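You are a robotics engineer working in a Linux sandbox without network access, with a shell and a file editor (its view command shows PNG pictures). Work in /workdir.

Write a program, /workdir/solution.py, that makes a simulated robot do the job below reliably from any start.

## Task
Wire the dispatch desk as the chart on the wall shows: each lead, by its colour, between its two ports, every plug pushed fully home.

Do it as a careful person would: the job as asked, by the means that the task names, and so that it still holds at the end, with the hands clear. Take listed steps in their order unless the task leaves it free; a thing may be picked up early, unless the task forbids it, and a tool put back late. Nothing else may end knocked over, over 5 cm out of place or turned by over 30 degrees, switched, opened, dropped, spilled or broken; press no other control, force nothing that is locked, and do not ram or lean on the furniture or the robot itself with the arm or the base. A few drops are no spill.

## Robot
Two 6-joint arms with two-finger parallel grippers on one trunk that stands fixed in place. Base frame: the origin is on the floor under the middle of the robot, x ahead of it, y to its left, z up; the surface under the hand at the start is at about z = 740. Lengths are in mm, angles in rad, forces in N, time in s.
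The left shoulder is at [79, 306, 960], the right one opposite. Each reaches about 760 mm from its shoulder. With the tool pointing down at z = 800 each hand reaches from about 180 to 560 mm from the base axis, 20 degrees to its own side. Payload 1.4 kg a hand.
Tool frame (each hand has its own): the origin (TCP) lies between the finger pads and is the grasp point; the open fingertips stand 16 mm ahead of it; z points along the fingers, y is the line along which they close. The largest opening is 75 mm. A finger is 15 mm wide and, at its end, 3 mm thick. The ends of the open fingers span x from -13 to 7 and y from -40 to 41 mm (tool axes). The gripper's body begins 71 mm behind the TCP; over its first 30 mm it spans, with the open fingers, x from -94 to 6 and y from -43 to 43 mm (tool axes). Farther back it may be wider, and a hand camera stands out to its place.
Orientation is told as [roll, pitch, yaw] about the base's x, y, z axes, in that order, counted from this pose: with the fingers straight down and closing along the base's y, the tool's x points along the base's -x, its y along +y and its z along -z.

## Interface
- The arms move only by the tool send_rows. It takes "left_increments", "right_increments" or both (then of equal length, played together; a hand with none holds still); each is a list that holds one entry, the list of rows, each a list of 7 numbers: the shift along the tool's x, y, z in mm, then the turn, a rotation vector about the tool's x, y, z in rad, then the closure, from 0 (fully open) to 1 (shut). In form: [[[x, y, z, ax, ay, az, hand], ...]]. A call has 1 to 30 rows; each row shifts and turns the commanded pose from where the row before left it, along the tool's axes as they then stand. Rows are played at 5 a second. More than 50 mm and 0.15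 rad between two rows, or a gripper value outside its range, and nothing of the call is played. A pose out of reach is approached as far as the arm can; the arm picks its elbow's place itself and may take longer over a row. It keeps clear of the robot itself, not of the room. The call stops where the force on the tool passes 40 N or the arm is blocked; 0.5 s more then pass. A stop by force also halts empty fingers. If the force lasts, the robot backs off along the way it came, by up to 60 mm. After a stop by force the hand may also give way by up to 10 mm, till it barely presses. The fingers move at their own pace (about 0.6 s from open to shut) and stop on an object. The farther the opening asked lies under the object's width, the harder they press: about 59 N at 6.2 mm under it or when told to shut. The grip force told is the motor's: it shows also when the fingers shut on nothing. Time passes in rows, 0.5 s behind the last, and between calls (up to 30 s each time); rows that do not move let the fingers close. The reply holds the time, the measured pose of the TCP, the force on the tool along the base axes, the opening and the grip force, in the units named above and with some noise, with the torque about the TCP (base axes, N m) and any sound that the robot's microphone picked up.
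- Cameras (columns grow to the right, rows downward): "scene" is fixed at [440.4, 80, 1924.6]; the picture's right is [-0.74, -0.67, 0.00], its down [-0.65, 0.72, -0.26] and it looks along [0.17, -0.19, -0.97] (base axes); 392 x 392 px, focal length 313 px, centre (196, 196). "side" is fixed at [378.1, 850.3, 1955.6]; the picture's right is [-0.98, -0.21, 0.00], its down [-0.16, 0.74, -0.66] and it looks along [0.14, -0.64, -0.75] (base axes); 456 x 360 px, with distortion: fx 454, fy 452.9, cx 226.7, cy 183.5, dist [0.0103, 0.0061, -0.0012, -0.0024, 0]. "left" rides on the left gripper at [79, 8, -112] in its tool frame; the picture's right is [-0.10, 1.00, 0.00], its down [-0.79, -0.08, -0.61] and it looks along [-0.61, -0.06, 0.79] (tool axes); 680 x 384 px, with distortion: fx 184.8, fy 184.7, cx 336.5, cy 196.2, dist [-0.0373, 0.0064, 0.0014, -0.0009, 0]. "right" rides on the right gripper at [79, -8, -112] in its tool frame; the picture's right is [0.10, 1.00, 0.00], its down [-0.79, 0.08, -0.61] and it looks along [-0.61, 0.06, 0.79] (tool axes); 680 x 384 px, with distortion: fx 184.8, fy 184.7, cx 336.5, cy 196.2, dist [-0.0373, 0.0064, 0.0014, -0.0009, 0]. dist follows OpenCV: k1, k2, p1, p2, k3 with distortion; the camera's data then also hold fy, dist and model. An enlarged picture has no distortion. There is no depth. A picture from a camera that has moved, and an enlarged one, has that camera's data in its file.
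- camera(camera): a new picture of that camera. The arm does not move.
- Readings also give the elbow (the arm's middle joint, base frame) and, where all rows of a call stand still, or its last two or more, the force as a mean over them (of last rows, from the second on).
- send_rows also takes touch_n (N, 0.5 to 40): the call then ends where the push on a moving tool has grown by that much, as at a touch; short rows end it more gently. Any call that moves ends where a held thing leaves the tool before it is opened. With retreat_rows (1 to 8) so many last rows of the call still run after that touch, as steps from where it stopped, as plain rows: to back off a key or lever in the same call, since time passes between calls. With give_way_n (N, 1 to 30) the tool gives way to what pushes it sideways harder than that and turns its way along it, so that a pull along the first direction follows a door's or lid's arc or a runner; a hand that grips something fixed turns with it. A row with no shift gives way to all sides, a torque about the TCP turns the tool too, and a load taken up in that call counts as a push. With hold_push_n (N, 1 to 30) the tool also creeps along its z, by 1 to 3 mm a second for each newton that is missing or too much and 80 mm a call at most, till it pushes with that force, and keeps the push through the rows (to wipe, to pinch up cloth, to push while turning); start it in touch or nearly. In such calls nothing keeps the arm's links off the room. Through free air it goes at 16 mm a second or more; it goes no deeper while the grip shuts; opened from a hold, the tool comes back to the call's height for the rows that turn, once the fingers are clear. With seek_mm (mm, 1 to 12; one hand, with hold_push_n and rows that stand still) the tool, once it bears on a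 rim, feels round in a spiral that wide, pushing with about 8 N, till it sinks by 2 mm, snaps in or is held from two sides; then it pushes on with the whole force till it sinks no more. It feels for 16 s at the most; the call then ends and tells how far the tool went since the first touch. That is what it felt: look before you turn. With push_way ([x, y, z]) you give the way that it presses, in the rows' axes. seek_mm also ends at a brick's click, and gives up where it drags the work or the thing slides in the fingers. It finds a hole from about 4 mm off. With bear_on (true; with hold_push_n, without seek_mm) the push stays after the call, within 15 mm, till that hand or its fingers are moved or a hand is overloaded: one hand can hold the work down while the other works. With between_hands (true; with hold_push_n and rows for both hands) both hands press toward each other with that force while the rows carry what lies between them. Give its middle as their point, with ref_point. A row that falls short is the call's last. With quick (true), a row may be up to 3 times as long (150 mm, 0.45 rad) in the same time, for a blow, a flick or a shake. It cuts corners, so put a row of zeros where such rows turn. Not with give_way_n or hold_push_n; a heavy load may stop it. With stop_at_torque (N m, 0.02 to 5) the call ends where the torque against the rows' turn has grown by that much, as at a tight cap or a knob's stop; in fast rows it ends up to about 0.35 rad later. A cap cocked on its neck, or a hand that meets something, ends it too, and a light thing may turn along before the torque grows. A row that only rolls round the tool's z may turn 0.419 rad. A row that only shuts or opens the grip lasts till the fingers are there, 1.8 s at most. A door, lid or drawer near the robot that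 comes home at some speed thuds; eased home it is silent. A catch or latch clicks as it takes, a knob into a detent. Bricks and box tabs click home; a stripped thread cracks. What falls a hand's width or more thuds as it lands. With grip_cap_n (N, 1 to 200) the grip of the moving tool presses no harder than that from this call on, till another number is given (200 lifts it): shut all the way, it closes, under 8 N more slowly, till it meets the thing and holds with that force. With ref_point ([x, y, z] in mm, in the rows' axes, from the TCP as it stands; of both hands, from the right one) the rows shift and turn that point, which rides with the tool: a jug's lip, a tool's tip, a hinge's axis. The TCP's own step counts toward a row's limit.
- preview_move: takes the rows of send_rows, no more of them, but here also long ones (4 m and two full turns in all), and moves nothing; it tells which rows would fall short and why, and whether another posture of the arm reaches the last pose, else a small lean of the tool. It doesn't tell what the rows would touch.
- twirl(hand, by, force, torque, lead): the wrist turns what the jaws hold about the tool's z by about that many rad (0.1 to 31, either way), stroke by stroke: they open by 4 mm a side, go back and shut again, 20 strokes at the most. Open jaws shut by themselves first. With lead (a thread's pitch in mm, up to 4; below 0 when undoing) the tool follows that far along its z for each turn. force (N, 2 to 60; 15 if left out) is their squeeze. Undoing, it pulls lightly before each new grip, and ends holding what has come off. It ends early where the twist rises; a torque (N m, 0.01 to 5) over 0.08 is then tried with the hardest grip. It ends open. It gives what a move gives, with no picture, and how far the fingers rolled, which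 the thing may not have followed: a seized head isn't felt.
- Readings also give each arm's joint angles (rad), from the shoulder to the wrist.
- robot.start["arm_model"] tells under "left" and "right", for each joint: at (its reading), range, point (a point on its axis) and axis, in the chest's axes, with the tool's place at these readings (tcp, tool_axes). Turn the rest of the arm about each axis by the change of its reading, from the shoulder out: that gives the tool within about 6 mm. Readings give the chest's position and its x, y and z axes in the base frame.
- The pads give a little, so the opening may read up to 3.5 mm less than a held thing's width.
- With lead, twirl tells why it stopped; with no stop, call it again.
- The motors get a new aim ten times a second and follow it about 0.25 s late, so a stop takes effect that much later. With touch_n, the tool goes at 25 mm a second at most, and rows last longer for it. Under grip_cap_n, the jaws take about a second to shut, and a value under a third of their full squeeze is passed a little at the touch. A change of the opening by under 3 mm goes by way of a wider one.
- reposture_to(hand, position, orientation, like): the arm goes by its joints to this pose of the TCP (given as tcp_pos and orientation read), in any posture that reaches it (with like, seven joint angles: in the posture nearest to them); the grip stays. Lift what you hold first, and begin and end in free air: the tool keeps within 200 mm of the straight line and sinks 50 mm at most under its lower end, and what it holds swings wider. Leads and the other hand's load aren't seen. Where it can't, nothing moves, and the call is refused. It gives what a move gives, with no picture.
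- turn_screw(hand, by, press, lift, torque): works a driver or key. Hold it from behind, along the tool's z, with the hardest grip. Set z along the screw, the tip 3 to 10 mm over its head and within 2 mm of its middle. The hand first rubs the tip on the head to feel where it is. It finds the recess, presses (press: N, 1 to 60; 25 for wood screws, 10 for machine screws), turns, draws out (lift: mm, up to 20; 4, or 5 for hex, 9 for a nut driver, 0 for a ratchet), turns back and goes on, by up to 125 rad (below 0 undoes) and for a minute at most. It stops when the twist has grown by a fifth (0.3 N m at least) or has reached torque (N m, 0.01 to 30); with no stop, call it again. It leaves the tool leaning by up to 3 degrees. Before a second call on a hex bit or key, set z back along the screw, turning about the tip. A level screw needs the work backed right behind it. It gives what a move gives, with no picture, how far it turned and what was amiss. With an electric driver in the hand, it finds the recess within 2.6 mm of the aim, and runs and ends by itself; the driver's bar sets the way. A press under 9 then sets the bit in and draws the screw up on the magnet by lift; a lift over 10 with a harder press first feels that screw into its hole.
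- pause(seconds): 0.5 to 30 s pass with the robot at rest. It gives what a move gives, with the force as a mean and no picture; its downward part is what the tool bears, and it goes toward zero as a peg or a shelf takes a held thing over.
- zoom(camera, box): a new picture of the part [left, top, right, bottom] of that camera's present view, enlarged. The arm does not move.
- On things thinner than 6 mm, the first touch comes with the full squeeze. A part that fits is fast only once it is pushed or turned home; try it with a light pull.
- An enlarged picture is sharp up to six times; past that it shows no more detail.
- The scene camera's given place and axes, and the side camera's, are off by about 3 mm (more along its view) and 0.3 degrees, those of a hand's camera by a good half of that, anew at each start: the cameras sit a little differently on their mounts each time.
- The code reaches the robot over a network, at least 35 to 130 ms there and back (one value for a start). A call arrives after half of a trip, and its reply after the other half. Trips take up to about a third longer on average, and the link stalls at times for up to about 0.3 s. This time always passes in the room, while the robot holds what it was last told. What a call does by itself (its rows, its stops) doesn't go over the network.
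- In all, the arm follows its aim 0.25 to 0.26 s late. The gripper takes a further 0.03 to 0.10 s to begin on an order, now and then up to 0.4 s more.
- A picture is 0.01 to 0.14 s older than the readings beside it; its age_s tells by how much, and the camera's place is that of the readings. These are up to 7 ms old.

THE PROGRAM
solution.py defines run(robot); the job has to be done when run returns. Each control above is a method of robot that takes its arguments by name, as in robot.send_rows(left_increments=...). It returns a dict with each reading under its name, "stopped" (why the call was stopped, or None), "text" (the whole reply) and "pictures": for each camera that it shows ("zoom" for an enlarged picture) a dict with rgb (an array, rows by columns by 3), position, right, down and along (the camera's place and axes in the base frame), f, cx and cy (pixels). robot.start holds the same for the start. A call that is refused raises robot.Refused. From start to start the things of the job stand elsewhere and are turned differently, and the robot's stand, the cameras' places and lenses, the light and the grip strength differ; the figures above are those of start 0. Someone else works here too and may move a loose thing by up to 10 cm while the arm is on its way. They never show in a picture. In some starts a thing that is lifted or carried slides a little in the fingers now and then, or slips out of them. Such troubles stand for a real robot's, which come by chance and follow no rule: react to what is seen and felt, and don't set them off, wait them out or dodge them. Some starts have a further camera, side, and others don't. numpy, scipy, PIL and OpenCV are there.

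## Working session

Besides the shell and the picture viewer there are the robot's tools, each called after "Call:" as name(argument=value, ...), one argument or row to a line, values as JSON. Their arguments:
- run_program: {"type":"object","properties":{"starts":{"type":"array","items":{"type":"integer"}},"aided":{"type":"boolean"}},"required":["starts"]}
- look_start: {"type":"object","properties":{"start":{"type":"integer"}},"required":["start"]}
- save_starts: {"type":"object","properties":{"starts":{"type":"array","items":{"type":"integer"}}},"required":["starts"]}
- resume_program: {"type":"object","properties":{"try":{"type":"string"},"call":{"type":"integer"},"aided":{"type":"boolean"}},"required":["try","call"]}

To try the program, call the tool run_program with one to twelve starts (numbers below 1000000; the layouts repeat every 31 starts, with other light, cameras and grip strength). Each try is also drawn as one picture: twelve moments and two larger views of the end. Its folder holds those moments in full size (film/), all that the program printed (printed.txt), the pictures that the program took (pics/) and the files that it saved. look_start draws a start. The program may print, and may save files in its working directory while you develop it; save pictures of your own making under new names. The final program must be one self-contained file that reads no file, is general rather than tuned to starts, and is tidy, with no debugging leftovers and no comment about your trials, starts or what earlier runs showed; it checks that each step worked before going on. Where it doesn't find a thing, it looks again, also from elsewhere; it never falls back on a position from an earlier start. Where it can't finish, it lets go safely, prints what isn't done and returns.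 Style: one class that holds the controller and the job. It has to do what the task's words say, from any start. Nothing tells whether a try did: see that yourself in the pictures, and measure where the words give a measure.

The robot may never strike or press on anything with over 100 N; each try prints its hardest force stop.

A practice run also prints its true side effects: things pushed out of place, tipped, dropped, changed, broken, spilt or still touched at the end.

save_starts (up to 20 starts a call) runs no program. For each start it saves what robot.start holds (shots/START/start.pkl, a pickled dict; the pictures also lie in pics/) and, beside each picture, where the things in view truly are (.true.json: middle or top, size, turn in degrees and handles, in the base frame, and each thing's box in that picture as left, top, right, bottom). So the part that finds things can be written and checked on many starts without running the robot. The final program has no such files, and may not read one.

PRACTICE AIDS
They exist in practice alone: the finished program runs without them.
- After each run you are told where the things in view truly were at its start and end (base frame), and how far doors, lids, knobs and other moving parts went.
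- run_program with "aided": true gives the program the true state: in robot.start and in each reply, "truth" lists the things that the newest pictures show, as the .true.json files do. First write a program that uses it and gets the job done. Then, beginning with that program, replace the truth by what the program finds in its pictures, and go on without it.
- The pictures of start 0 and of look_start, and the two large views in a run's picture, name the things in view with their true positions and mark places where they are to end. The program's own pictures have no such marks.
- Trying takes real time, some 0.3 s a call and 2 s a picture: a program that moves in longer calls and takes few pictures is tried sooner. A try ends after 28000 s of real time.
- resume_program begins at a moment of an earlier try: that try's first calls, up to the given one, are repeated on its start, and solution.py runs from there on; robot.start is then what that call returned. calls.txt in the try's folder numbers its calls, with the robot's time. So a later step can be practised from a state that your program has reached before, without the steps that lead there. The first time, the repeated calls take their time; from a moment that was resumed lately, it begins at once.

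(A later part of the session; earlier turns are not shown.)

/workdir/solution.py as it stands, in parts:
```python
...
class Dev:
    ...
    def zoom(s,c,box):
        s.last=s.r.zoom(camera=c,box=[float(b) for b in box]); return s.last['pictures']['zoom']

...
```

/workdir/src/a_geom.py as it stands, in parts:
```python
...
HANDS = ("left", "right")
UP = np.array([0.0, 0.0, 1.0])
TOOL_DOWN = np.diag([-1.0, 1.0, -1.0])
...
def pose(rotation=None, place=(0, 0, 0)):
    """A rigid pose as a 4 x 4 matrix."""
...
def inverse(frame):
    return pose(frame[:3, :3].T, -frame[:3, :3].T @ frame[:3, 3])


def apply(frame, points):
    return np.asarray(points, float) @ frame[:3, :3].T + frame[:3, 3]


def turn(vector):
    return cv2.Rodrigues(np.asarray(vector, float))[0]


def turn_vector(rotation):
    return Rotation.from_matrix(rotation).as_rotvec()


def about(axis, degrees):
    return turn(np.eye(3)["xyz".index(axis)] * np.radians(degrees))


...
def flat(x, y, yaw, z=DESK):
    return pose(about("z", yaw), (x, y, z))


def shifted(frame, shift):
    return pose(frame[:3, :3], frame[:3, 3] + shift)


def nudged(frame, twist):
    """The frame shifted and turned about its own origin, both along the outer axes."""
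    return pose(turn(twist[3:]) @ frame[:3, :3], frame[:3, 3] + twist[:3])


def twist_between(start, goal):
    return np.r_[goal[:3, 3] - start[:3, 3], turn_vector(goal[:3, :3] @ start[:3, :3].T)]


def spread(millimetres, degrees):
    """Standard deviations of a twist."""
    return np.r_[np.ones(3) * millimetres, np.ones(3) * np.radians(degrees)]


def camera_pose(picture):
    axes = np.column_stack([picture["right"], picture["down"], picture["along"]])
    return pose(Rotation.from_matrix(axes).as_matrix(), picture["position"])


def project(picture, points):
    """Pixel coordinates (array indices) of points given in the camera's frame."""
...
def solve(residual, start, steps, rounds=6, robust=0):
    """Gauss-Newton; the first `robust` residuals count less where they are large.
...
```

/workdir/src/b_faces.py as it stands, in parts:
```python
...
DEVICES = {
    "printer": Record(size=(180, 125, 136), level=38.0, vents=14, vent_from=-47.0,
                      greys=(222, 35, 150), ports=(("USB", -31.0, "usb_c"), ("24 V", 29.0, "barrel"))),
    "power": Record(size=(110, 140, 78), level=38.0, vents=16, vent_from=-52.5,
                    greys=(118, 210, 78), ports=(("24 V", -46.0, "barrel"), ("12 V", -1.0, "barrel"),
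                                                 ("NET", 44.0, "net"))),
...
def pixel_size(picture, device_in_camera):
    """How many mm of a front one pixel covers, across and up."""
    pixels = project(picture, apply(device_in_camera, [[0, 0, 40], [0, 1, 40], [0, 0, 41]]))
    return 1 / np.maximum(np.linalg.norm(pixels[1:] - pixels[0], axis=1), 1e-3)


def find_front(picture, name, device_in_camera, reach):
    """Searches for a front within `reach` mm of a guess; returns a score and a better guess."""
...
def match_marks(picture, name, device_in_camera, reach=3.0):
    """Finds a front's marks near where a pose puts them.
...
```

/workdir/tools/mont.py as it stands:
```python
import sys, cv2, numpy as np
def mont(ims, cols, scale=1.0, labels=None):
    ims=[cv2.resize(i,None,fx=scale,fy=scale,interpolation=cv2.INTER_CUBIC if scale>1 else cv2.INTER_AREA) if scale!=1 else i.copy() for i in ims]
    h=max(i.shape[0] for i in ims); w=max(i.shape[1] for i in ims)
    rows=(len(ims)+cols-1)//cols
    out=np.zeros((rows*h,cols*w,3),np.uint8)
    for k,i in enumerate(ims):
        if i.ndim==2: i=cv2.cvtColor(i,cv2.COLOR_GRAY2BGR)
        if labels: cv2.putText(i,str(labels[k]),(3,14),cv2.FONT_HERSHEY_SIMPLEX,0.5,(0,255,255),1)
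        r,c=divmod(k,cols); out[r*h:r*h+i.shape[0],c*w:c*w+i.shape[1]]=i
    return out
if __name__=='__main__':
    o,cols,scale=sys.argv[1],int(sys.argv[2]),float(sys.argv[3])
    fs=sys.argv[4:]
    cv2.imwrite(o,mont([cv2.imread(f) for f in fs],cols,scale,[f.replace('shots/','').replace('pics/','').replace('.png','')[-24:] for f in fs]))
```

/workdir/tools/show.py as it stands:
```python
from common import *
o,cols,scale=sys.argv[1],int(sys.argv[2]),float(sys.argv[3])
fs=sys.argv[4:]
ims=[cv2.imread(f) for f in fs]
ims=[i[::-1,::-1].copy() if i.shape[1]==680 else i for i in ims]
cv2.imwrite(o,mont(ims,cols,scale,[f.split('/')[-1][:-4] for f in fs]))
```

View /workdir/view/a.png

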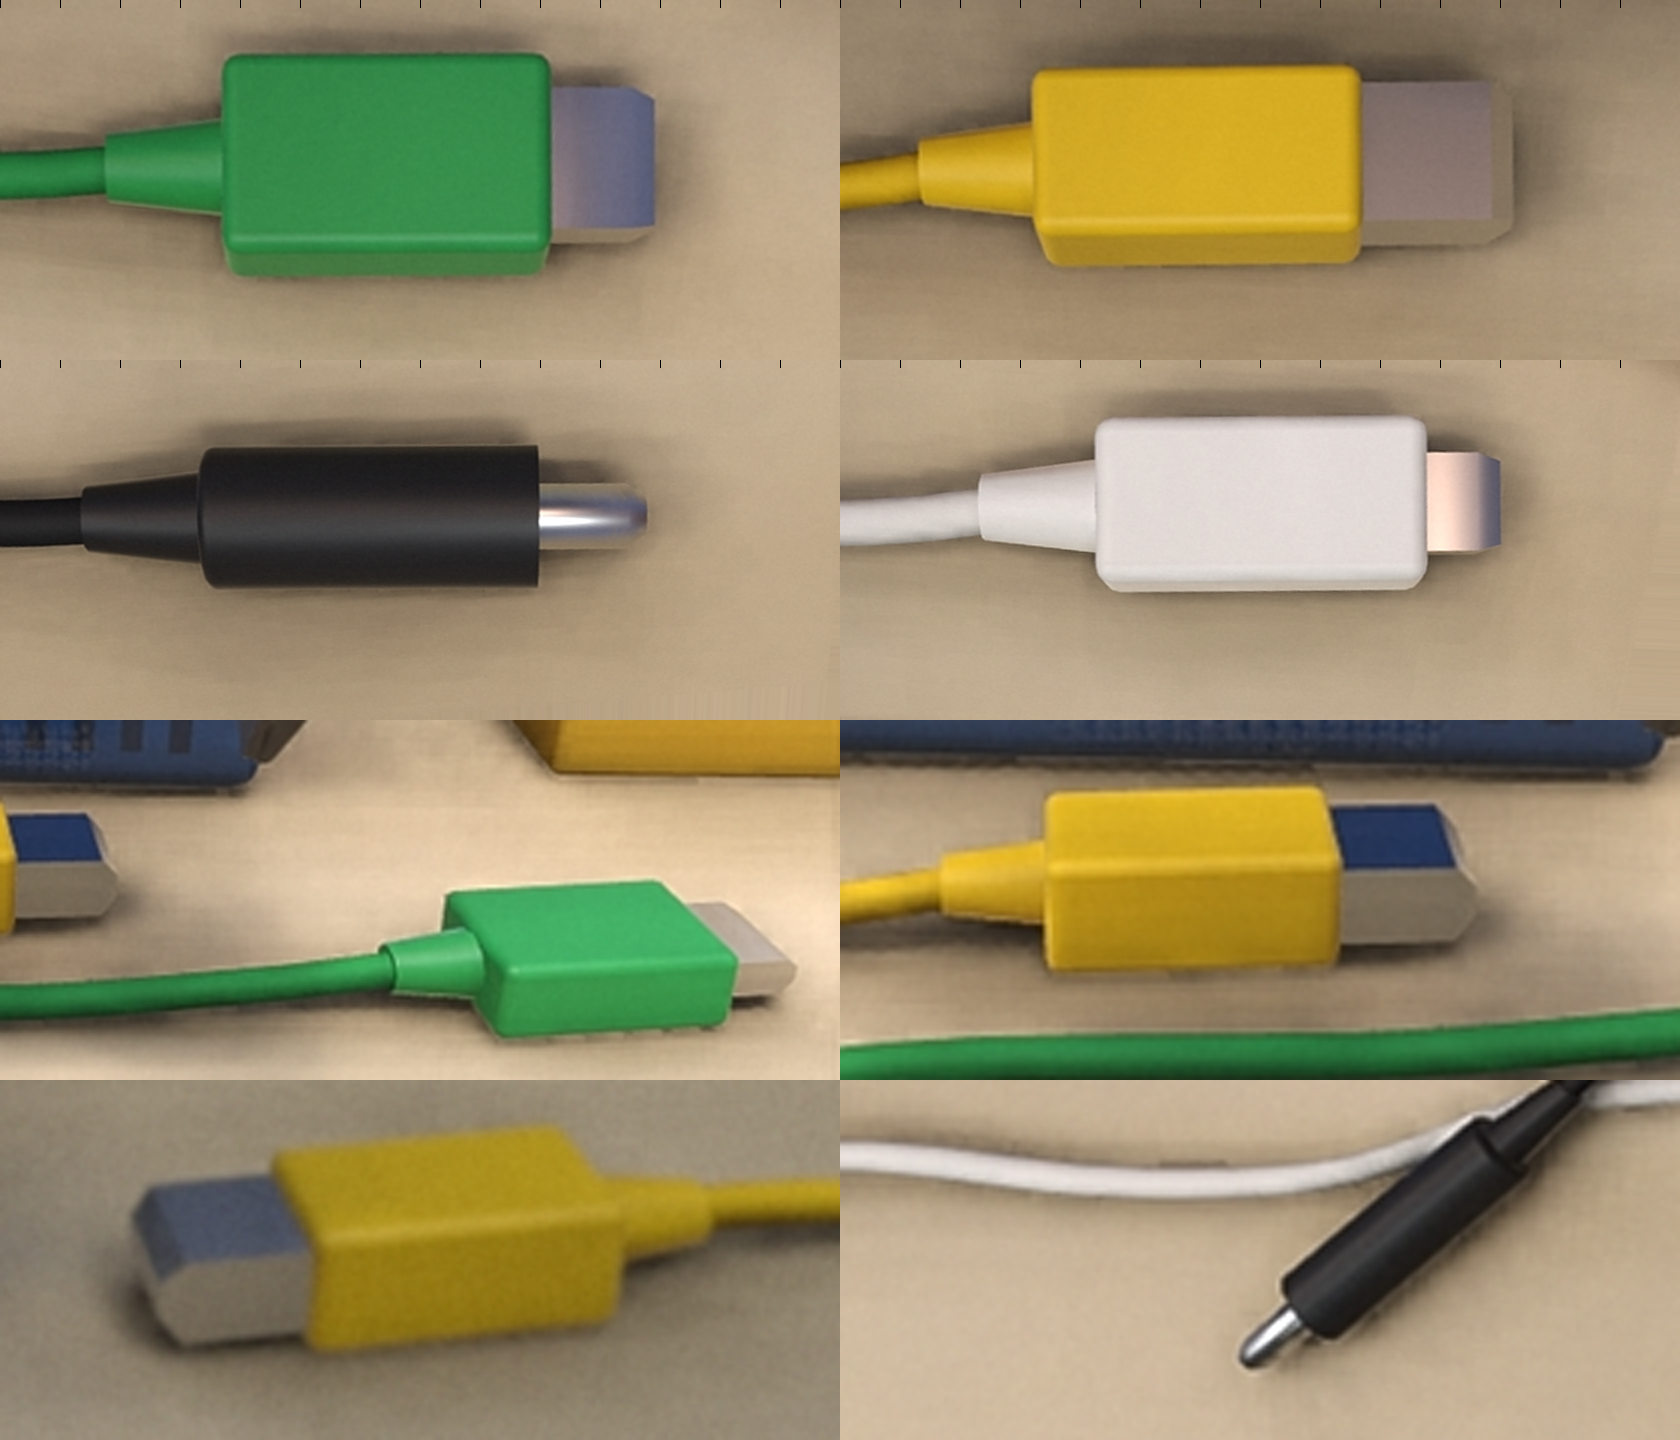

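```bash
cd /workdir
cat > src/c_arm.py <<'E'


# ---------------------------------------------------------------------------------------- the arm
# Joint angles here: base yaw, three pitches counted from straight up, wrist yaw, wrist roll.

STIFFNESS = np.array([80.0, 80.0, 80.0, 10.0, 10.0, 10.0]) * 1000  # N mm per rad
FRICTION = np.array([4.0, 8.0, 8.0, 7.0, 7.0, 6.0]) / 1000  # rad that a joint trails its aim
MID_POSTURE = np.array([0.0, 0.5, 1.7, 0.4, 0.0, 0.0])


def build_arm(model, chest):
    """Link lengths and joint limits from the robot's description of an arm."""
    joints = [0, 1, 3, 4, 5, 6]
    points, axes = np.array(model["point"])[joints] + chest, np.array(model["axis"])[joints]
    tool = pose(Rotation.from_matrix(np.array(model["tool_axes"]).T).as_matrix(),
                np.add(model["tcp"], chest))
    wrist = points[5] + axes[5] * ((points[4] - points[5]) @ axes[5])
    base = np.r_[points[0, :2], points[1, 2]]
    chain = np.array([base, points[1], points[2], points[3], wrist])
    arm = Record(base=base, links=np.linalg.norm(np.diff(chain, axis=0), axis=1),
                 wrist=apply(inverse(tool), wrist))
    angles = joint_angles(arm, tool)
    signs = np.sign((arm_chain(arm, angles)[1] * axes).sum(1))
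    room = np.array(model["range"])[joints] - np.array(model["at"])[joints, None]
    arm.limits = angles[:, None] + np.sort(room * signs[:, None], axis=1)
    return arm


def arm_chain(arm, angles):
    """The tool's pose, the joints' axes and a point on each axis."""
    frame, place = turn(UP * angles[0]), arm.base
    axes, points = [UP], [place]
    place = place + frame[:, 0] * arm.links[0]
    for angle, length in zip(angles[1:4], arm.links[1:]):
        axes.append(frame[:, 1])
        points.append(place)
        frame = frame @ turn((0, angle, 0))
        place = place + frame[:, 2] * length
    axes.append(frame[:, 0])
    frame = frame @ turn((angles[4], 0, 0)) @ turn((0, 0, angles[5]))
    return (pose(frame, place - frame @ arm.wrist), np.array(axes + [frame[:, 2]]),
            np.array(points + [place, place]))


def joint_angles(arm, tool):
    """Inverse kinematics with the elbow up; out of reach, the elbow comes out straight."""
    wrist = apply(tool, arm.wrist) - arm.base
    yaw = np.arctan2(wrist[1], wrist[0])
    local = turn(-UP * yaw) @ tool[:3, :3]
    pitch = np.arctan2(local[0, 2], local[2, 2]) % (2 * np.pi)
    offset, upper, fore, short = arm.links
    out = np.hypot(*wrist[:2]) - offset - short * np.sin(pitch)
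    up = wrist[2] - short * np.cos(pitch)
    elbow = np.arccos(np.clip((out ** 2 + up ** 2 - upper ** 2 - fore ** 2) / (2 * upper * fore), -1, 1))
    shoulder = np.arctan2(out, up) - np.arctan2(fore * np.sin(elbow), upper + fore * np.cos(elbow))
    return np.array([yaw, shoulder, elbow, pitch - shoulder - elbow,
                     -np.arcsin(np.clip(local[1, 2], -1, 1)), np.arctan2(local[1, 0], local[1, 1])])


def joint_torques(arm, angles, force, point=(0, 0, 0)):
    """The torques (N mm) with which a point of the tool exerts a force."""
    tool, axes, points = arm_chain(arm, angles)
    return np.cross(axes, apply(tool, point) - points) @ force


def joint_errors(arm, angles, errors):
    """How far the joints stand from their readings: by offset, by gain and by sagging."""
    tool, axes, points = arm_chain(arm, angles)
    masses = ((points[1:3].mean(0), 1.2, 2), (points[2:4].mean(0), 0.9, 3), (points[4], 0.5, 4),
              (apply(tool, (-40, 0, -110)), 1.0, 6))
    load = np.zeros(6)
    for place, mass, carriers in masses:
        lever = (place - points[:carriers]) * mass * 9.81e-3
        load[:carriers] += lever[:, 0] * axes[:carriers, 1] - lever[:, 1] * axes[:carriers, 0]
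    return errors[:6] + errors[6:12] * (angles - MID_POSTURE) + errors[12:18] * load
E
cat > src/m_core.py <<'E'


# ------------------------------------------------------------------------ the controller and the job

ARM_DOUBT = np.radians([2.5] * 6 + [0.8] * 6 + [0.05, 0.1, 0.15, 0.3, 0.3, 0.3])
ARM_SAG = np.radians([0, 0.2, 0.25, 0.35, 0.2, 0])
MOUNT_DOUBT = spread(1.8, 0.2)
SLACK_DOUBT = spread(1.0, 0.3)
DEVICE_DOUBT = np.array([12.0, 12.0, 6.0])


class DeskWiring:
    """The controller and the job.

    One Kalman filter holds what the hand cameras tell: each arm's joint errors, each camera's
    seat on its hand, the slack left over at the present pose, and where the devices stand.
    """

    def __init__(self, robot):
        self.robot = robot
        self.readings = robot.start
        self.heard = ""
        self.state, self.doubt = np.zeros(0), np.zeros((0, 0))
        self.hands = {name: self.add_hand(name) for name in HANDS}
        self.devices = {name: self.add_unknowns(np.zeros(3), DEVICE_DOUBT) for name in DEVICES}

    # ---- the filter

    def add_unknowns(self, values, deviations):
        part = np.arange(len(values)) + len(self.state)
        self.state = np.r_[self.state, values]
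        self.doubt = np.pad(self.doubt, (0, len(values)))
        self.doubt[part, part] = np.square(deviations)
        return part

    def add_hand(self, name):
        start = self.robot.start
        hand = Record(name=name, side=1 if name == "left" else -1, lens=start["pictures"][name],
                      arm=build_arm(start["arm_model"][name], np.array(start["chest position"])),
                      errors=self.add_unknowns(np.r_[np.zeros(12), ARM_SAG], ARM_DOUBT),
                      mount=self.add_unknowns(np.zeros(6), MOUNT_DOUBT),
                      slack=self.add_unknowns(np.zeros(6), SLACK_DOUBT), closure=0.0)
        hand.aim = self.read_tool(hand)
        hand.camera = inverse(hand.aim) @ camera_pose(hand.lens)
        return hand

    def read_tool(self, hand):
        rotation = Rotation.from_euler("xyz", self.readings[f"{hand.name}_orientation"]).as_matrix()
        return pose(rotation @ TOOL_DOWN, self.readings[f"{hand.name}_tcp_pos"])

    def read_angles(self, hand):
        return joint_angles(hand.arm, self.read_tool(hand))

    def tool(self, hand, state=None):
        """Where the tool truly is."""
        state = self.state if state is None else state
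        angles = self.read_angles(hand)
        angles = angles + joint_errors(hand.arm, angles, state[hand.errors])
        return nudged(arm_chain(hand.arm, angles)[0], state[hand.slack])

    def angles_for(self, hand, tool):
        """The joint readings at which the tool truly has this pose."""
        true = joint_angles(hand.arm, nudged(tool, -self.state[hand.slack]))
        angles = true
        for _ in range(3):
            angles = true - joint_errors(hand.arm, angles, self.state[hand.errors])
        return angles

    def camera_on_tool(self, hand, state=None):
        return nudged(hand.camera, (self.state if state is None else state)[hand.mount])

    def camera(self, hand, state=None):
        return self.tool(hand, state) @ self.camera_on_tool(hand, state)

    def device(self, name, state=None):
        return flat(*(self.state if state is None else state)[self.devices[name]])

    def revised(self, parts, residual):
        """The filter's state and doubt after a measurement whose residual depends on some parts."""
        used = np.concatenate(parts)
        root = np.linalg.cholesky(self.doubt[np.ix_(used, used)])
        gain = np.linalg.solve(root, self.doubt[used]).T
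        count = len(residual(self.state))
        step, information = solve(lambda x: np.r_[residual(self.state + gain @ x), x],
                                  np.zeros(len(used)), np.full(len(used), 1e-3), 3)
        step, information = solve(lambda x: np.r_[residual(self.state + gain @ x), x],
                                  step, np.full(len(used), 1e-3), 3, count)
        shrink = np.eye(len(used)) - np.linalg.inv(information)
        return self.state + gain @ step, self.doubt - gain @ shrink @ gain.T

    def loosen(self, part, deviations):
        self.doubt[part, part] += np.square(deviations)

    def age_slack(self, hand, moved):
        """The slack known at one pose tells less the farther the hand has gone."""
        keep = np.exp(-(np.linalg.norm(moved / spread(150, 40)) + 0.01))
        self.state[hand.slack] *= keep
        self.doubt[hand.slack] *= keep
        self.doubt[:, hand.slack] *= keep
        self.loosen(hand.slack, SLACK_DOUBT * np.sqrt(1 - keep ** 2))

    # ---- pictures

    def wide_view(self, hand):
        return self.robot.camera(camera=hand.name)["pictures"][hand.name]

    def enlarged(self, name, pixel, factor):
        size = np.array(self.robot.start["pictures"][name]["rgb"].shape[1::-1])
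        half = size / np.clip(factor, 1.2, 6.0) / 2
        middle = np.clip(pixel, half, size - half)
        box = [int(round(edge)) for edge in (*(middle - half), *(middle + half))]
        return self.robot.zoom(camera=name, box=box)["pictures"]["zoom"]

    def close_view(self, hand, point, width):
        """An enlarged picture that shows about `width` mm around a point."""
        local = apply(inverse(self.camera(hand)), point)
        factor = hand.lens["rgb"].shape[1] * local[2] / (hand.lens["f"] * width)
        return self.enlarged(hand.name, project(hand.lens, local), factor)

    def track(self, hand, picture, search=None):
        """Updates the filter from the fronts in a picture; returns how many marks each showed.

        The front named in `search` is first looked for in a wide range.
        """
        def in_camera(name, state):
            return inverse(self.camera(hand, state)) @ self.device(name, state)

        def residual(state):
            from_base = inverse(self.camera(hand, state))
            return np.concatenate([
                ((project(picture, apply(from_base @ self.device(name, state), places)) - pixels)
                 / doubt[:, None]).ravel() for name, (places, pixels, doubt) in marks.items()])

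        state, doubt, marks = self.state, self.doubt, {}
        for step, reach in enumerate((3.0, 3.0, 1.5) if search else (3.0, 1.5)):
            marks = {}
            for name in [search] if search and step == 0 else DEVICES:
                guess = in_camera(name, state)
                if search and step == 0:
                    guess = find_front(picture, name, guess, 40)[1]
                elif (guess[2, 3] < 40 or inverse(guess)[0, 3] > -30
                      or pixel_size(picture, guess).max() > 2.0
                      or doubt[self.devices[name][1], self.devices[name][1]] > 50):
                    continue
                found = match_marks(picture, name, guess, reach)
                if (found[0][:, 2] > 25).sum() >= 2 or (not search and len(found[0]) >= 4):
                    marks[name] = found
            if not marks:
                return {}
            parts = [hand.errors, hand.mount, hand.slack] + [self.devices[name] for name in marks]
            state, doubt = self.revised(parts, residual)
        if np.median(np.abs(residual(state))) > 1.5:
            return {}
        self.state, self.doubt = state, doubt
        return {name: len(found[0]) for name, found in marks.items()}

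    # ---- motion

    def play(self, hand, aims, **options):
        """Sends a hand through a list of commanded poses; returns whether all were played."""
        for first in range(0, len(aims), 30):
            rows = []
            for aim in aims[first:first + 30]:
                step = inverse(hand.aim) @ aim
                rows.append([*map(float, step[:3, 3].round(4)),
                             *map(float, turn_vector(step[:3, :3]).round(7)), hand.closure])
                hand.aim = aim
            before = self.read_tool(hand)
            self.readings = self.robot.send_rows(**{f"{hand.name}_increments": [rows]}, **options)
            self.heard += self.readings["text"]
            self.age_slack(hand, twist_between(before, self.read_tool(hand)))
            if self.readings["stopped"] or "out of reach" in self.readings["text"]:
                hand.aim = self.read_tool(hand)
                return False
        return True

    def line(self, hand, start, goal, pace):
        """Commanded poses along a straight line, the wrist turning as its joints allow."""
        first, last = joint_angles(hand.arm, start), joint_angles(hand.arm, goal)
        shift = goal[:3, 3] - start[:3, 3]
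        count = int(np.linalg.norm(shift) / pace) + 1
        while True:
            aims = [pose(arm_chain(hand.arm, first + (last - first) * part)[0][:3, :3],
                         start[:3, 3] + shift * part) for part in np.arange(count + 1) / count]
            widest = max(np.linalg.norm(twist_between(*pair)[3:]) for pair in zip(aims, aims[1:]))
            if widest <= min(0.14, pace / 200):
                return aims[1:]
            count = int(count * widest / min(0.14, pace / 200)) + 1

    def move(self, hand, *goals, pace=35.0):
        """Takes the tool through true poses, by `pace` mm a row."""
        aims = [hand.aim]
        for goal in goals:
            aims += self.line(hand, aims[-1], arm_chain(hand.arm, self.angles_for(hand, goal))[0], pace)
        return self.play(hand, aims[1:] + aims[-1:])

    def play_angles(self, hand, postures, **options):
        return self.play(hand, [arm_chain(hand.arm, angles)[0] for angles in postures], **options)

    def grip(self, hand, opening, **options):
        """Sets the fingers and returns the opening that they came to."""
        hand.closure = float(np.clip(1 - opening / 75.0, 0, 1))
        self.play(hand, [hand.aim] * 3, **options)
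        return self.readings[f"{hand.name}_opening"]
E
cat > dev/exp_common.py <<'E'

import pickle, time
np.set_printoptions(precision=2,suppress=True,linewidth=170)
def extra(st): return [l for l in st['text'].split('\n') if not l.startswith(('left_','right_','t:','chest','left joints','right joints'))]
def lean_pose(P,yaw,lean): return pose(about('z',yaw)@about('y',-lean)@TOOL_DOWN,P)
def boot0(robot):
    J=DeskWiring(robot); h=J.hands['right']
    for n,v in {'scale':(507,-318.6,-1),'computer':(520,-150,0),'power':(520,20,0),'printer':(528,178,11)}.items(): J.state[J.devices[n]]=v
    J.move(J.hands['left'],lean_pose([250,480,1000],20,0))
    for n,P,yaw,lean in (('computer',[450,-150,850],0,35),('power',[440,-30,850],25,30),('scale',[420,-250,850],-35,35),('scale',[440,-340,860],10,10)):
        J.move(h,lean_pose(P,yaw,lean))
        print(n,J.track(h,J.close_view(h,apply(J.device(n),(0,0,38)),300),n),J.state[J.devices[n]])
    print(np.degrees(J.state[h.errors]),J.state[h.mount]/spread(1,1))
    return J,h
E
cat > dev/exp1.py <<'E'
def run(robot):
    J,h=boot0(robot); rng=np.random.default_rng(0)
    base=lean_pose([450,-200,800],0,38); J.move(h,base)
    def err(goal): return twist_between(goal,J.read_tool(h))[:3]
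    fk=lambda a: arm_chain(h.arm,a)[0]
    for strat in ('int','tiny','dith1','dith2','kick'):
        E=[]
        for k in range(6):
            goal=shifted(base,rng.normal(0,6,3)); J.play(h,[goal]*2); e=[err(goal)]
            a=joint_angles(h.arm,goal); bias=np.zeros(6); sg=np.array([1,1,-1,1,1,1]); kick=FRICTION*0.8
            for it in range(5):
                d=a-J.read_angles(h)
                if strat=='int': bias+=0.8*d; J.play_angles(h,[a+bias]*2)
                elif strat=='kick':
                    J.play_angles(h,[a+np.sign(d)*kick*(np.abs(d)>0.0006)]*2+[a]*2)
                else:
                    if it: bias+=0.7*d
                    if strat=='tiny': A=[0.1,-0.1]*4
                    if strat=='dith1': A=[v*(-1)**i for i,v in enumerate(np.linspace(2.2,0.4,12))]
                    if strat=='dith2': A=np.repeat([v*(-1)**i for i,v in enumerate(np.linspace(1.7,0.3,10))],2)
                    J.play_angles(h,[a+bias+v*sg*FRICTION for v in A]+[a+bias]*2)
                e.append(err(goal))
            E.append(e)
        E=np.array(E); print(strat); print(np.sqrt((E**2).mean(0)).T); print(E[0].T)
    out=[]
    for name,c,yaw,w in (('green',[460,-406],-83,17),('black',[385,-379],-93,12),('red',[317,-337],-97,12)):
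        P=flat(*c,yaw); G=lambda z:P@lean_pose([-6,0,z],0,38)
        J.grip(h,w+16)
        J.move(h,lean_pose([420,-330,850],yaw,38),G(60)); p=J.close_view(h,P[:3,3],110); out.append((name,'hover',p,J.tool(h),J.camera(h)))
        J.move(h,G(24),pace=10)
        for z in (20,17,14,11):
            J.move(h,G(z)); print(z,J.tool(h)[:3,3],J.readings['right_wrist_force'])
        p=J.close_view(h,P[:3,3],80); out.append((name,'down',p,J.tool(h),J.camera(h)))
        print('grip',J.grip(h,0),J.readings['right_grip_force'])
        p=J.close_view(h,P[:3,3],80); out.append((name,'shut',p,J.tool(h),J.camera(h)))
        J.move(h,G(55),pace=15)
        p=J.close_view(h,apply(J.tool(h),(0,0,8)),80); out.append((name,'up',p,J.tool(h),J.camera(h)))
        y={'green':-170,'black':-128,'red':-250}[name]
        J.move(h,lean_pose([430,y,810],0,38),lean_pose([465,y,789],0,38),pace=20)
        p=J.close_view(h,apply(J.tool(h),(0,0,8)),80); out.append((name,'front',p,J.tool(h),J.camera(h)))
        p=J.close_view(h,apply(J.tool(h),(0,0,8)),200); print(J.track(h,p)); out.append((name,'front2',p,J.tool(h),J.camera(h)))
        J.play(h,[h.aim]); print(J.tool(h)[:3,3],[t for t in J.readings['truth'] if name+' plug' in t['name']])
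        J.move(h,lean_pose([450,y,757],0,38),pace=10); J.grip(h,w+16); J.move(h,lean_pose([430,y,860],0,20)); J.wide_view(h)
    pickle.dump(out,open('log.pkl','wb'))
E
cat src/a_geom.py src/b_faces.py src/c_arm.py src/m_core.py dev/exp_common.py dev/exp1.py > solution.py
python3 - <<'E'
import sys; sys.path.insert(0,'tools')
from common import *
from solution import *
J=DeskWiring(Record(start=start(0)))
for h in J.hands.values(): print(h.arm, J.read_angles(h), twist_between(arm_chain(h.arm,J.read_angles(h))[0],h.aim), h.camera)
E
```

```text
namespace(base=array([ 60.1, 300.1, 959.9]), links=array([ 19.99, 263.97, 252.26,  74.04]), wrist=array([ -43.94,   -0.04, -166.29]), limits=array([[-3.02,  2.58],
       [-1.54,  2.06],
       [-0.21,  2.81],
       [-1.3 ,  1.78],
       [-1.54,  1.54],
       [-2.06,  2.06]])) [ 0.32  0.11  1.44  1.59 -0.01  0.31] [ 0.  0. -0. -0.  0. -0.] [[  -0.1    -0.79   -0.61   78.82]
 [   1.     -0.08   -0.06    8.49]
 [  -0.     -0.61    0.79 -112.97]
 [   0.      0.      0.      1.  ]]
namespace(base=array([  60.1, -299.9,  959.9]), links=array([ 20.01, 263.99, 252.19,  74.09]), wrist=array([ -44.03,   -0.02, -166.24]), limits=array([[-2.58,  3.02],
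       [-1.54,  2.06],
       [-0.21,  2.81],
       [-1.3 ,  1.78],
       [-1.54,  1.54],
       [-2.06,  2.06]])) [-0.03  0.08  1.33  1.74 -0.   -0.04] [0. 0. 0. 0. 0. 0.] [[   0.1    -0.79   -0.61   78.94]
 [   1.      0.08    0.06   -7.64]
 [  -0.     -0.61    0.79 -111.85]
 [   0.      0.      0.      1.  ]]
```

Call:
run_program(
  starts=[0],
  aided=true,
)

```text
start 0: the program ran to its end; ended at 524 s after 253 calls; force stops 0; side effects: none; picture: runs/007_start0/film.png
truly, at the start (base frame, mm): white lead middle [298.0, -57.0, 743.0]; white plug middle [285.0, 87.0, 745.0], turned 5.0 degrees; white plug middle [311.0, -201.0, 745.0], turned -175.0 degrees; red lead middle [338.0, -163.0, 743.0]; red plug middle [360.0, 12.0, 746.0], turned -7.0 degrees; red plug middle [317.0, -337.0, 746.0], turned 173.0 degrees; yellow lead middle [463.0, -180.0, 743.0]; yellow plug middle [452.0, -33.0, 746.0], turned 4.0 degrees; yellow plug middle [475.0, -327.0, 746.0], turned -176.0 degrees; black lead middle [371.0, -199.0, 744.0]; black plug middle [284.0, -44.0, 746.0], turned 50.0 degrees; black plug middle [385.0, -379.0, 746.0], turned 177.0 degrees; green lead middle [430.0, -157.0, 742.0]; green plug middle [399.0, 90.0, 745.0], turned 7.0 degrees; green plug middle [460.0, -406.0, 745.0], turned -173.0 degrees; brown order box left inner wall middle [395.0, -480.0, 741.0], turned to -0.0 degrees (shut 90.0, open 0.0)
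truly, at the end (base frame, mm): white lead middle [298.0, -57.0, 743.0]; white plug middle [285.0, 87.0, 745.0], turned 5.0 degrees; white plug middle [311.0, -201.0, 745.0], turned -175.0 degrees; red lead middle [374.0, -140.0, 745.0]; red plug middle [360.0, 26.0, 746.0], turned -8.0 degrees; red plug middle [479.0, -260.0, 749.0], turned -109.0 degrees; yellow lead middle [463.0, -180.0, 743.0]; yellow plug middle [452.0, -33.0, 746.0], turned 4.0 degrees; yellow plug middle [475.0, -327.0, 746.0], turned -176.0 degrees; black lead middle [371.0, -199.0, 744.0]; black plug middle [285.0, -43.0, 746.0], turned 48.0 degrees; black plug middle [388.0, -379.0, 746.0], turned 177.0 degrees; green lead middle [430.0, -157.0, 742.0]; green plug middle [399.0, 90.0, 745.0], turned 7.0 degrees; green plug middle [460.0, -406.0, 745.0], turned -173.0 degrees; postal scale middle [585.0, -320.0, 780.0], turned -91.0 degrees
truly, parts that move: brown order box left inner wall turns from 90 (shut) to 0 (open) degrees: -0 at the start, -0 to -0 on the way, -0 at the end
 1.29  0.89 -0.21 -0.21 -0.31 -0.01]
 [ 1.76  0.16  0.26  0.26  0.26  0.26]]
tiny
[[1.81 1.31 1.1  0.91 0.55 0.43]
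 [0.45 0.36 0.09 0.3  0.26 0.3 ]
 [2.21 1.43 0.55 0.52 0.63 0.47]]
[[ 0.13  0.13  0.13  0.03  0.23 -0.27]
 [-0.06 -0.36 -0.06  0.04  0.44  0.54]
 [ 0.87  0.87  0.57  0.57  0.47 -0.13]]
dith1
[[4.57 4.55 1.52 0.86 0.59 0.37]
 [0.9  0.4  0.29 0.53 0.27 0.26]
 [2.23 0.84 0.64 0.38 0.35 0.45]]
[[-3.28 -2.88 -1.48 -0.18 -0.78  0.22]
 [-1.22 -0.42  0.08  0.78 -0.22 -0.22]
 [-0.9   0.1  -0.    0.2  -0.4   0.8 ]]
dith2
[[5.16 5.7  2.23 0.66 0.65 0.34]
 [0.69 1.06 0.41 0.42 0.6  0.48]
 [2.24 1.49 0.55 0.86 0.42 0.51]]
[[-5.17 -6.17 -1.27 -0.47  0.13 -0.17]
 [-0.17  0.33 -0.27  0.83  0.43 -0.37]
 [ 0.62  0.82  0.62  0.32 -0.38  0.32]]
kick
[[5.34 4.5  4.74 4.53 4.31 4.4 ]
 [1.2  1.52 1.24 1.18 1.03 1.29]
 [2.75 2.13 1.63 1.42 1.48 1.57]]
[[-4.32 -3.82 -5.22 -4.92 -4.32 -4.32]
 [ 2.21  2.61  1.31  1.21  0.41  0.91]
 [ 3.97  2.57  1.47  1.57  1.67  1.87]]
20 [ 455.78 -399.83  764.97] [0.2, 1.1, 1.1]
17 [ 455.82 -400.02  762.89] [1.9, 0.8, -1.3]
14 [ 455.41 -399.72  759.06] [0.3, -0.9, 0.6]
11 [ 455.03 -399.41  755.71] [-0.3, -0.2, 0.7]
grip 0.0 44.8
{}
[ 457.31 -169.74  791.7 ] [{'name': 'green plug', 'centre': [399.0, 90.0, 745.0], 'size': [14.0, 10.0, 44.0], 'yaw': 7.0, 'tilt': 90, 'foot_top_z': [740.0, 750.0]}, {'name': 'green plug', 'centre': [460.0, -406.0, 745.0], 'size': [17.0, 10.0, 47.0], 'yaw': -173.0, 'tilt': 90, 'foot_top_z': [740.0, 750.0]}]
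20 [ 381.66 -370.39  763.56] [0.7, 0.6, -0.3]
17 [ 381.61 -370.49  760.5 ] [-0.8, 0.4, 0.0]
14 [ 381.68 -371.07  758.81] [-0.3, 0.6, 2.6]
11 [ 382.36 -370.68  758.68] [-0.3, 0.0, 3.4]
grip 0.0 44.4
{}
[ 458.12 -127.7   791.91] [{'name': 'black plug', 'centre': [284.0, -42.0, 746.0], 'size': [12.0, 12.0, 48.0], 'yaw': 48.0, 'tilt': 88, 'foot_top_z': [740.0, 753.0]}, {'name': 'black plug', 'centre': [388.0, -379.0, 746.0], 'size': [12.0, 12.0, 48.0], 'yaw': 177.0, 'tilt': 90, 'foot_top_z': [740.0, 752.0]}]
20 [ 313.28 -329.56  763.26] [0.1, -0.9, 0.3]
17 [ 313.27 -329.56  759.9 ] [0.0, -0.6, -0.3]
14 [ 312.86 -329.94  757.16] [0.1, -0.3, 0.8]
11 [ 312.96 -329.85  754.18] [-0.8, -0.1, 0.1]
grip 10.5 59.4
{}
[ 456.92 -248.66  790.28] [{'name': 'red plug', 'centre': [358.0, 26.0, 746.0], 'size': [12.0, 12.0, 48.0], 'yaw': -10.0, 'tilt': 90, 'foot_top_z': [739.0, 753.0]}, {'name': 'red plug', 'centre': [479.0, -244.0, 803.0], 'size': [12.0, 12.0, 48.0], 'yaw': -97.0, 'tilt': 101, 'foot_top_z': [791.0, 815.0]}]
```

```bash
cd /workdir; cut -c1-330 runs/007_start0/printed.txt | head -62;  python3 tools/show.py view/a.png 3 1 $(ls runs/007_start0/pics/*.png | grep -v 000_ | tail -21)
```

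```text
computer {} [ 520. -150.    0.]
power {} [520.  20.   0.]
scale {} [ 507.  -318.6   -1. ]
scale {} [ 507.  -318.6   -1. ]
[0.   0.   0.   0.   0.   0.   0.   0.   0.   0.   0.   0.   0.   0.2  0.25 0.35 0.2  0.  ] [0. 0. 0. 0. 0. 0.]
int
[[1.33 0.48 0.27 0.34 0.35 0.57]
 [0.83 0.49 0.21 0.42 0.29 0.22]
 [1.77 0.78 0.53 0.55 0.55 0.79]]
[[ 2.35 -0.35 -0.15 -0.15 -0.15  0.15]
 [ 1.29  0.89 -0.21 -0.21 -0.31 -0.01]
 [ 1.76  0.16  0.26  0.26  0.26  0.26]]
tiny
[[1.81 1.31 1.1  0.91 0.55 0.43]
 [0.45 0.36 0.09 0.3  0.26 0.3 ]
 [2.21 1.43 0.55 0.52 0.63 0.47]]
[[ 0.13  0.13  0.13  0.03  0.23 -0.27]
 [-0.06 -0.36 -0.06  0.04  0.44  0.54]
 [ 0.87  0.87  0.57  0.57  0.47 -0.13]]
dith1
[[4.57 4.55 1.52 0.86 0.59 0.37]
 [0.9  0.4  0.29 0.53 0.27 0.26]
 [2.23 0.84 0.64 0.38 0.35 0.45]]
[[-3.28 -2.88 -1.48 -0.18 -0.78  0.22]
 [-1.22 -0.42  0.08  0.78 -0.22 -0.22]
 [-0.9   0.1  -0.    0.2  -0.4   0.8 ]]
dith2
[[5.16 5.7  2.23 0.66 0.65 0.34]
 [0.69 1.06 0.41 0.42 0.6  0.48]
 [2.24 1.49 0.55 0.86 0.42 0.51]]
[[-5.17 -6.17 -1.27 -0.47  0.13 -0.17]
 [-0.17  0.33 -0.27  0.83  0.43 -0.37]
 [ 0.62  0.82  0.62  0.32 -0.38  0.32]]
kick
[[5.34 4.5  4.74 4.53 4.31 4.4 ]
 [1.2  1.52 1.24 1.18 1.03 1.29]
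 [2.75 2.13 1.63 1.42 1.48 1.57]]
[[-4.32 -3.82 -5.22 -4.92 -4.32 -4.32]
 [ 2.21  2.61  1.31  1.21  0.41  0.91]
 [ 3.97  2.57  1.47  1.57  1.67  1.87]]
20 [ 455.78 -399.83  764.97] [0.2, 1.1, 1.1]
17 [ 455.82 -400.02  762.89] [1.9, 0.8, -1.3]
14 [ 455.41 -399.72  759.06] [0.3, -0.9, 0.6]
11 [ 455.03 -399.41  755.71] [-0.3, -0.2, 0.7]
grip 0.0 44.8
{}
[ 457.31 -169.74  791.7 ] [{'name': 'green plug', 'centre': [399.0, 90.0, 745.0], 'size': [14.0, 10.0, 44.0], 'yaw': 7.0, 'tilt': 90, 'foot_top_z': [740.0, 750.0]}, {'name': 'green plug', 'centre': [460.0, -406.0, 745.0], 'size': [17.0, 10.0, 47.0], 'yaw': -173.0, 'tilt': 90, 'foot_top_z': [740.0, 750.0]}]
20 [ 381.66 -370.39  763.56] [0.7, 0.6, -0.3]
17 [ 381.61 -370.49  760.5 ] [-0.8, 0.4, 0.0]
14 [ 381.68 -371.07  758.81] [-0.3, 0.6, 2.6]
11 [ 382.36 -370.68  758.68] [-0.3, 0.0, 3.4]
grip 0.0 44.4
{}
[ 458.12 -127.7   791.91] [{'name': 'black plug', 'centre': [284.0, -42.0, 746.0], 'size': [12.0, 12.0, 48.0], 'yaw': 48.0, 'tilt': 88, 'foot_top_z': [740.0, 753.0]}, {'name': 'black plug', 'centre': [388.0, -379.0, 746.0], 'size': [12.0, 12.0, 48.0], 'yaw': 177.0, 'tilt': 90, 'foot_top_z': [740.0, 752.0]}]
20 [ 313.28 -329.56  763.26] [0.1, -0.9, 0.3]
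17 [ 313.27 -329.56  759.9 ] [0.0, -0.6, -0.3]
14 [ 312.86 -329.94  757.16] [0.1, -0.3, 0.8]
11 [ 312.96 -329.85  754.18] [-0.8, -0.1, 0.1]
grip 10.5 59.4
{}
[ 456.92 -248.66  790.28] [{'name': 'red plug', 'centre': [358.0, 26.0, 746.0], 'size': [12.0, 12.0, 48.0], 'yaw': -10.0, 'tilt': 90, 'foot_top_z': [739.0, 753.0]}, {'name': 'red plug', 'centre': [479.0, -244.0, 803.0], 'size': [12.0, 12.0, 48.0], 'yaw': -97.0, 'tilt': 101, 'foot_top_z': [791.0, 815.0]}]
```

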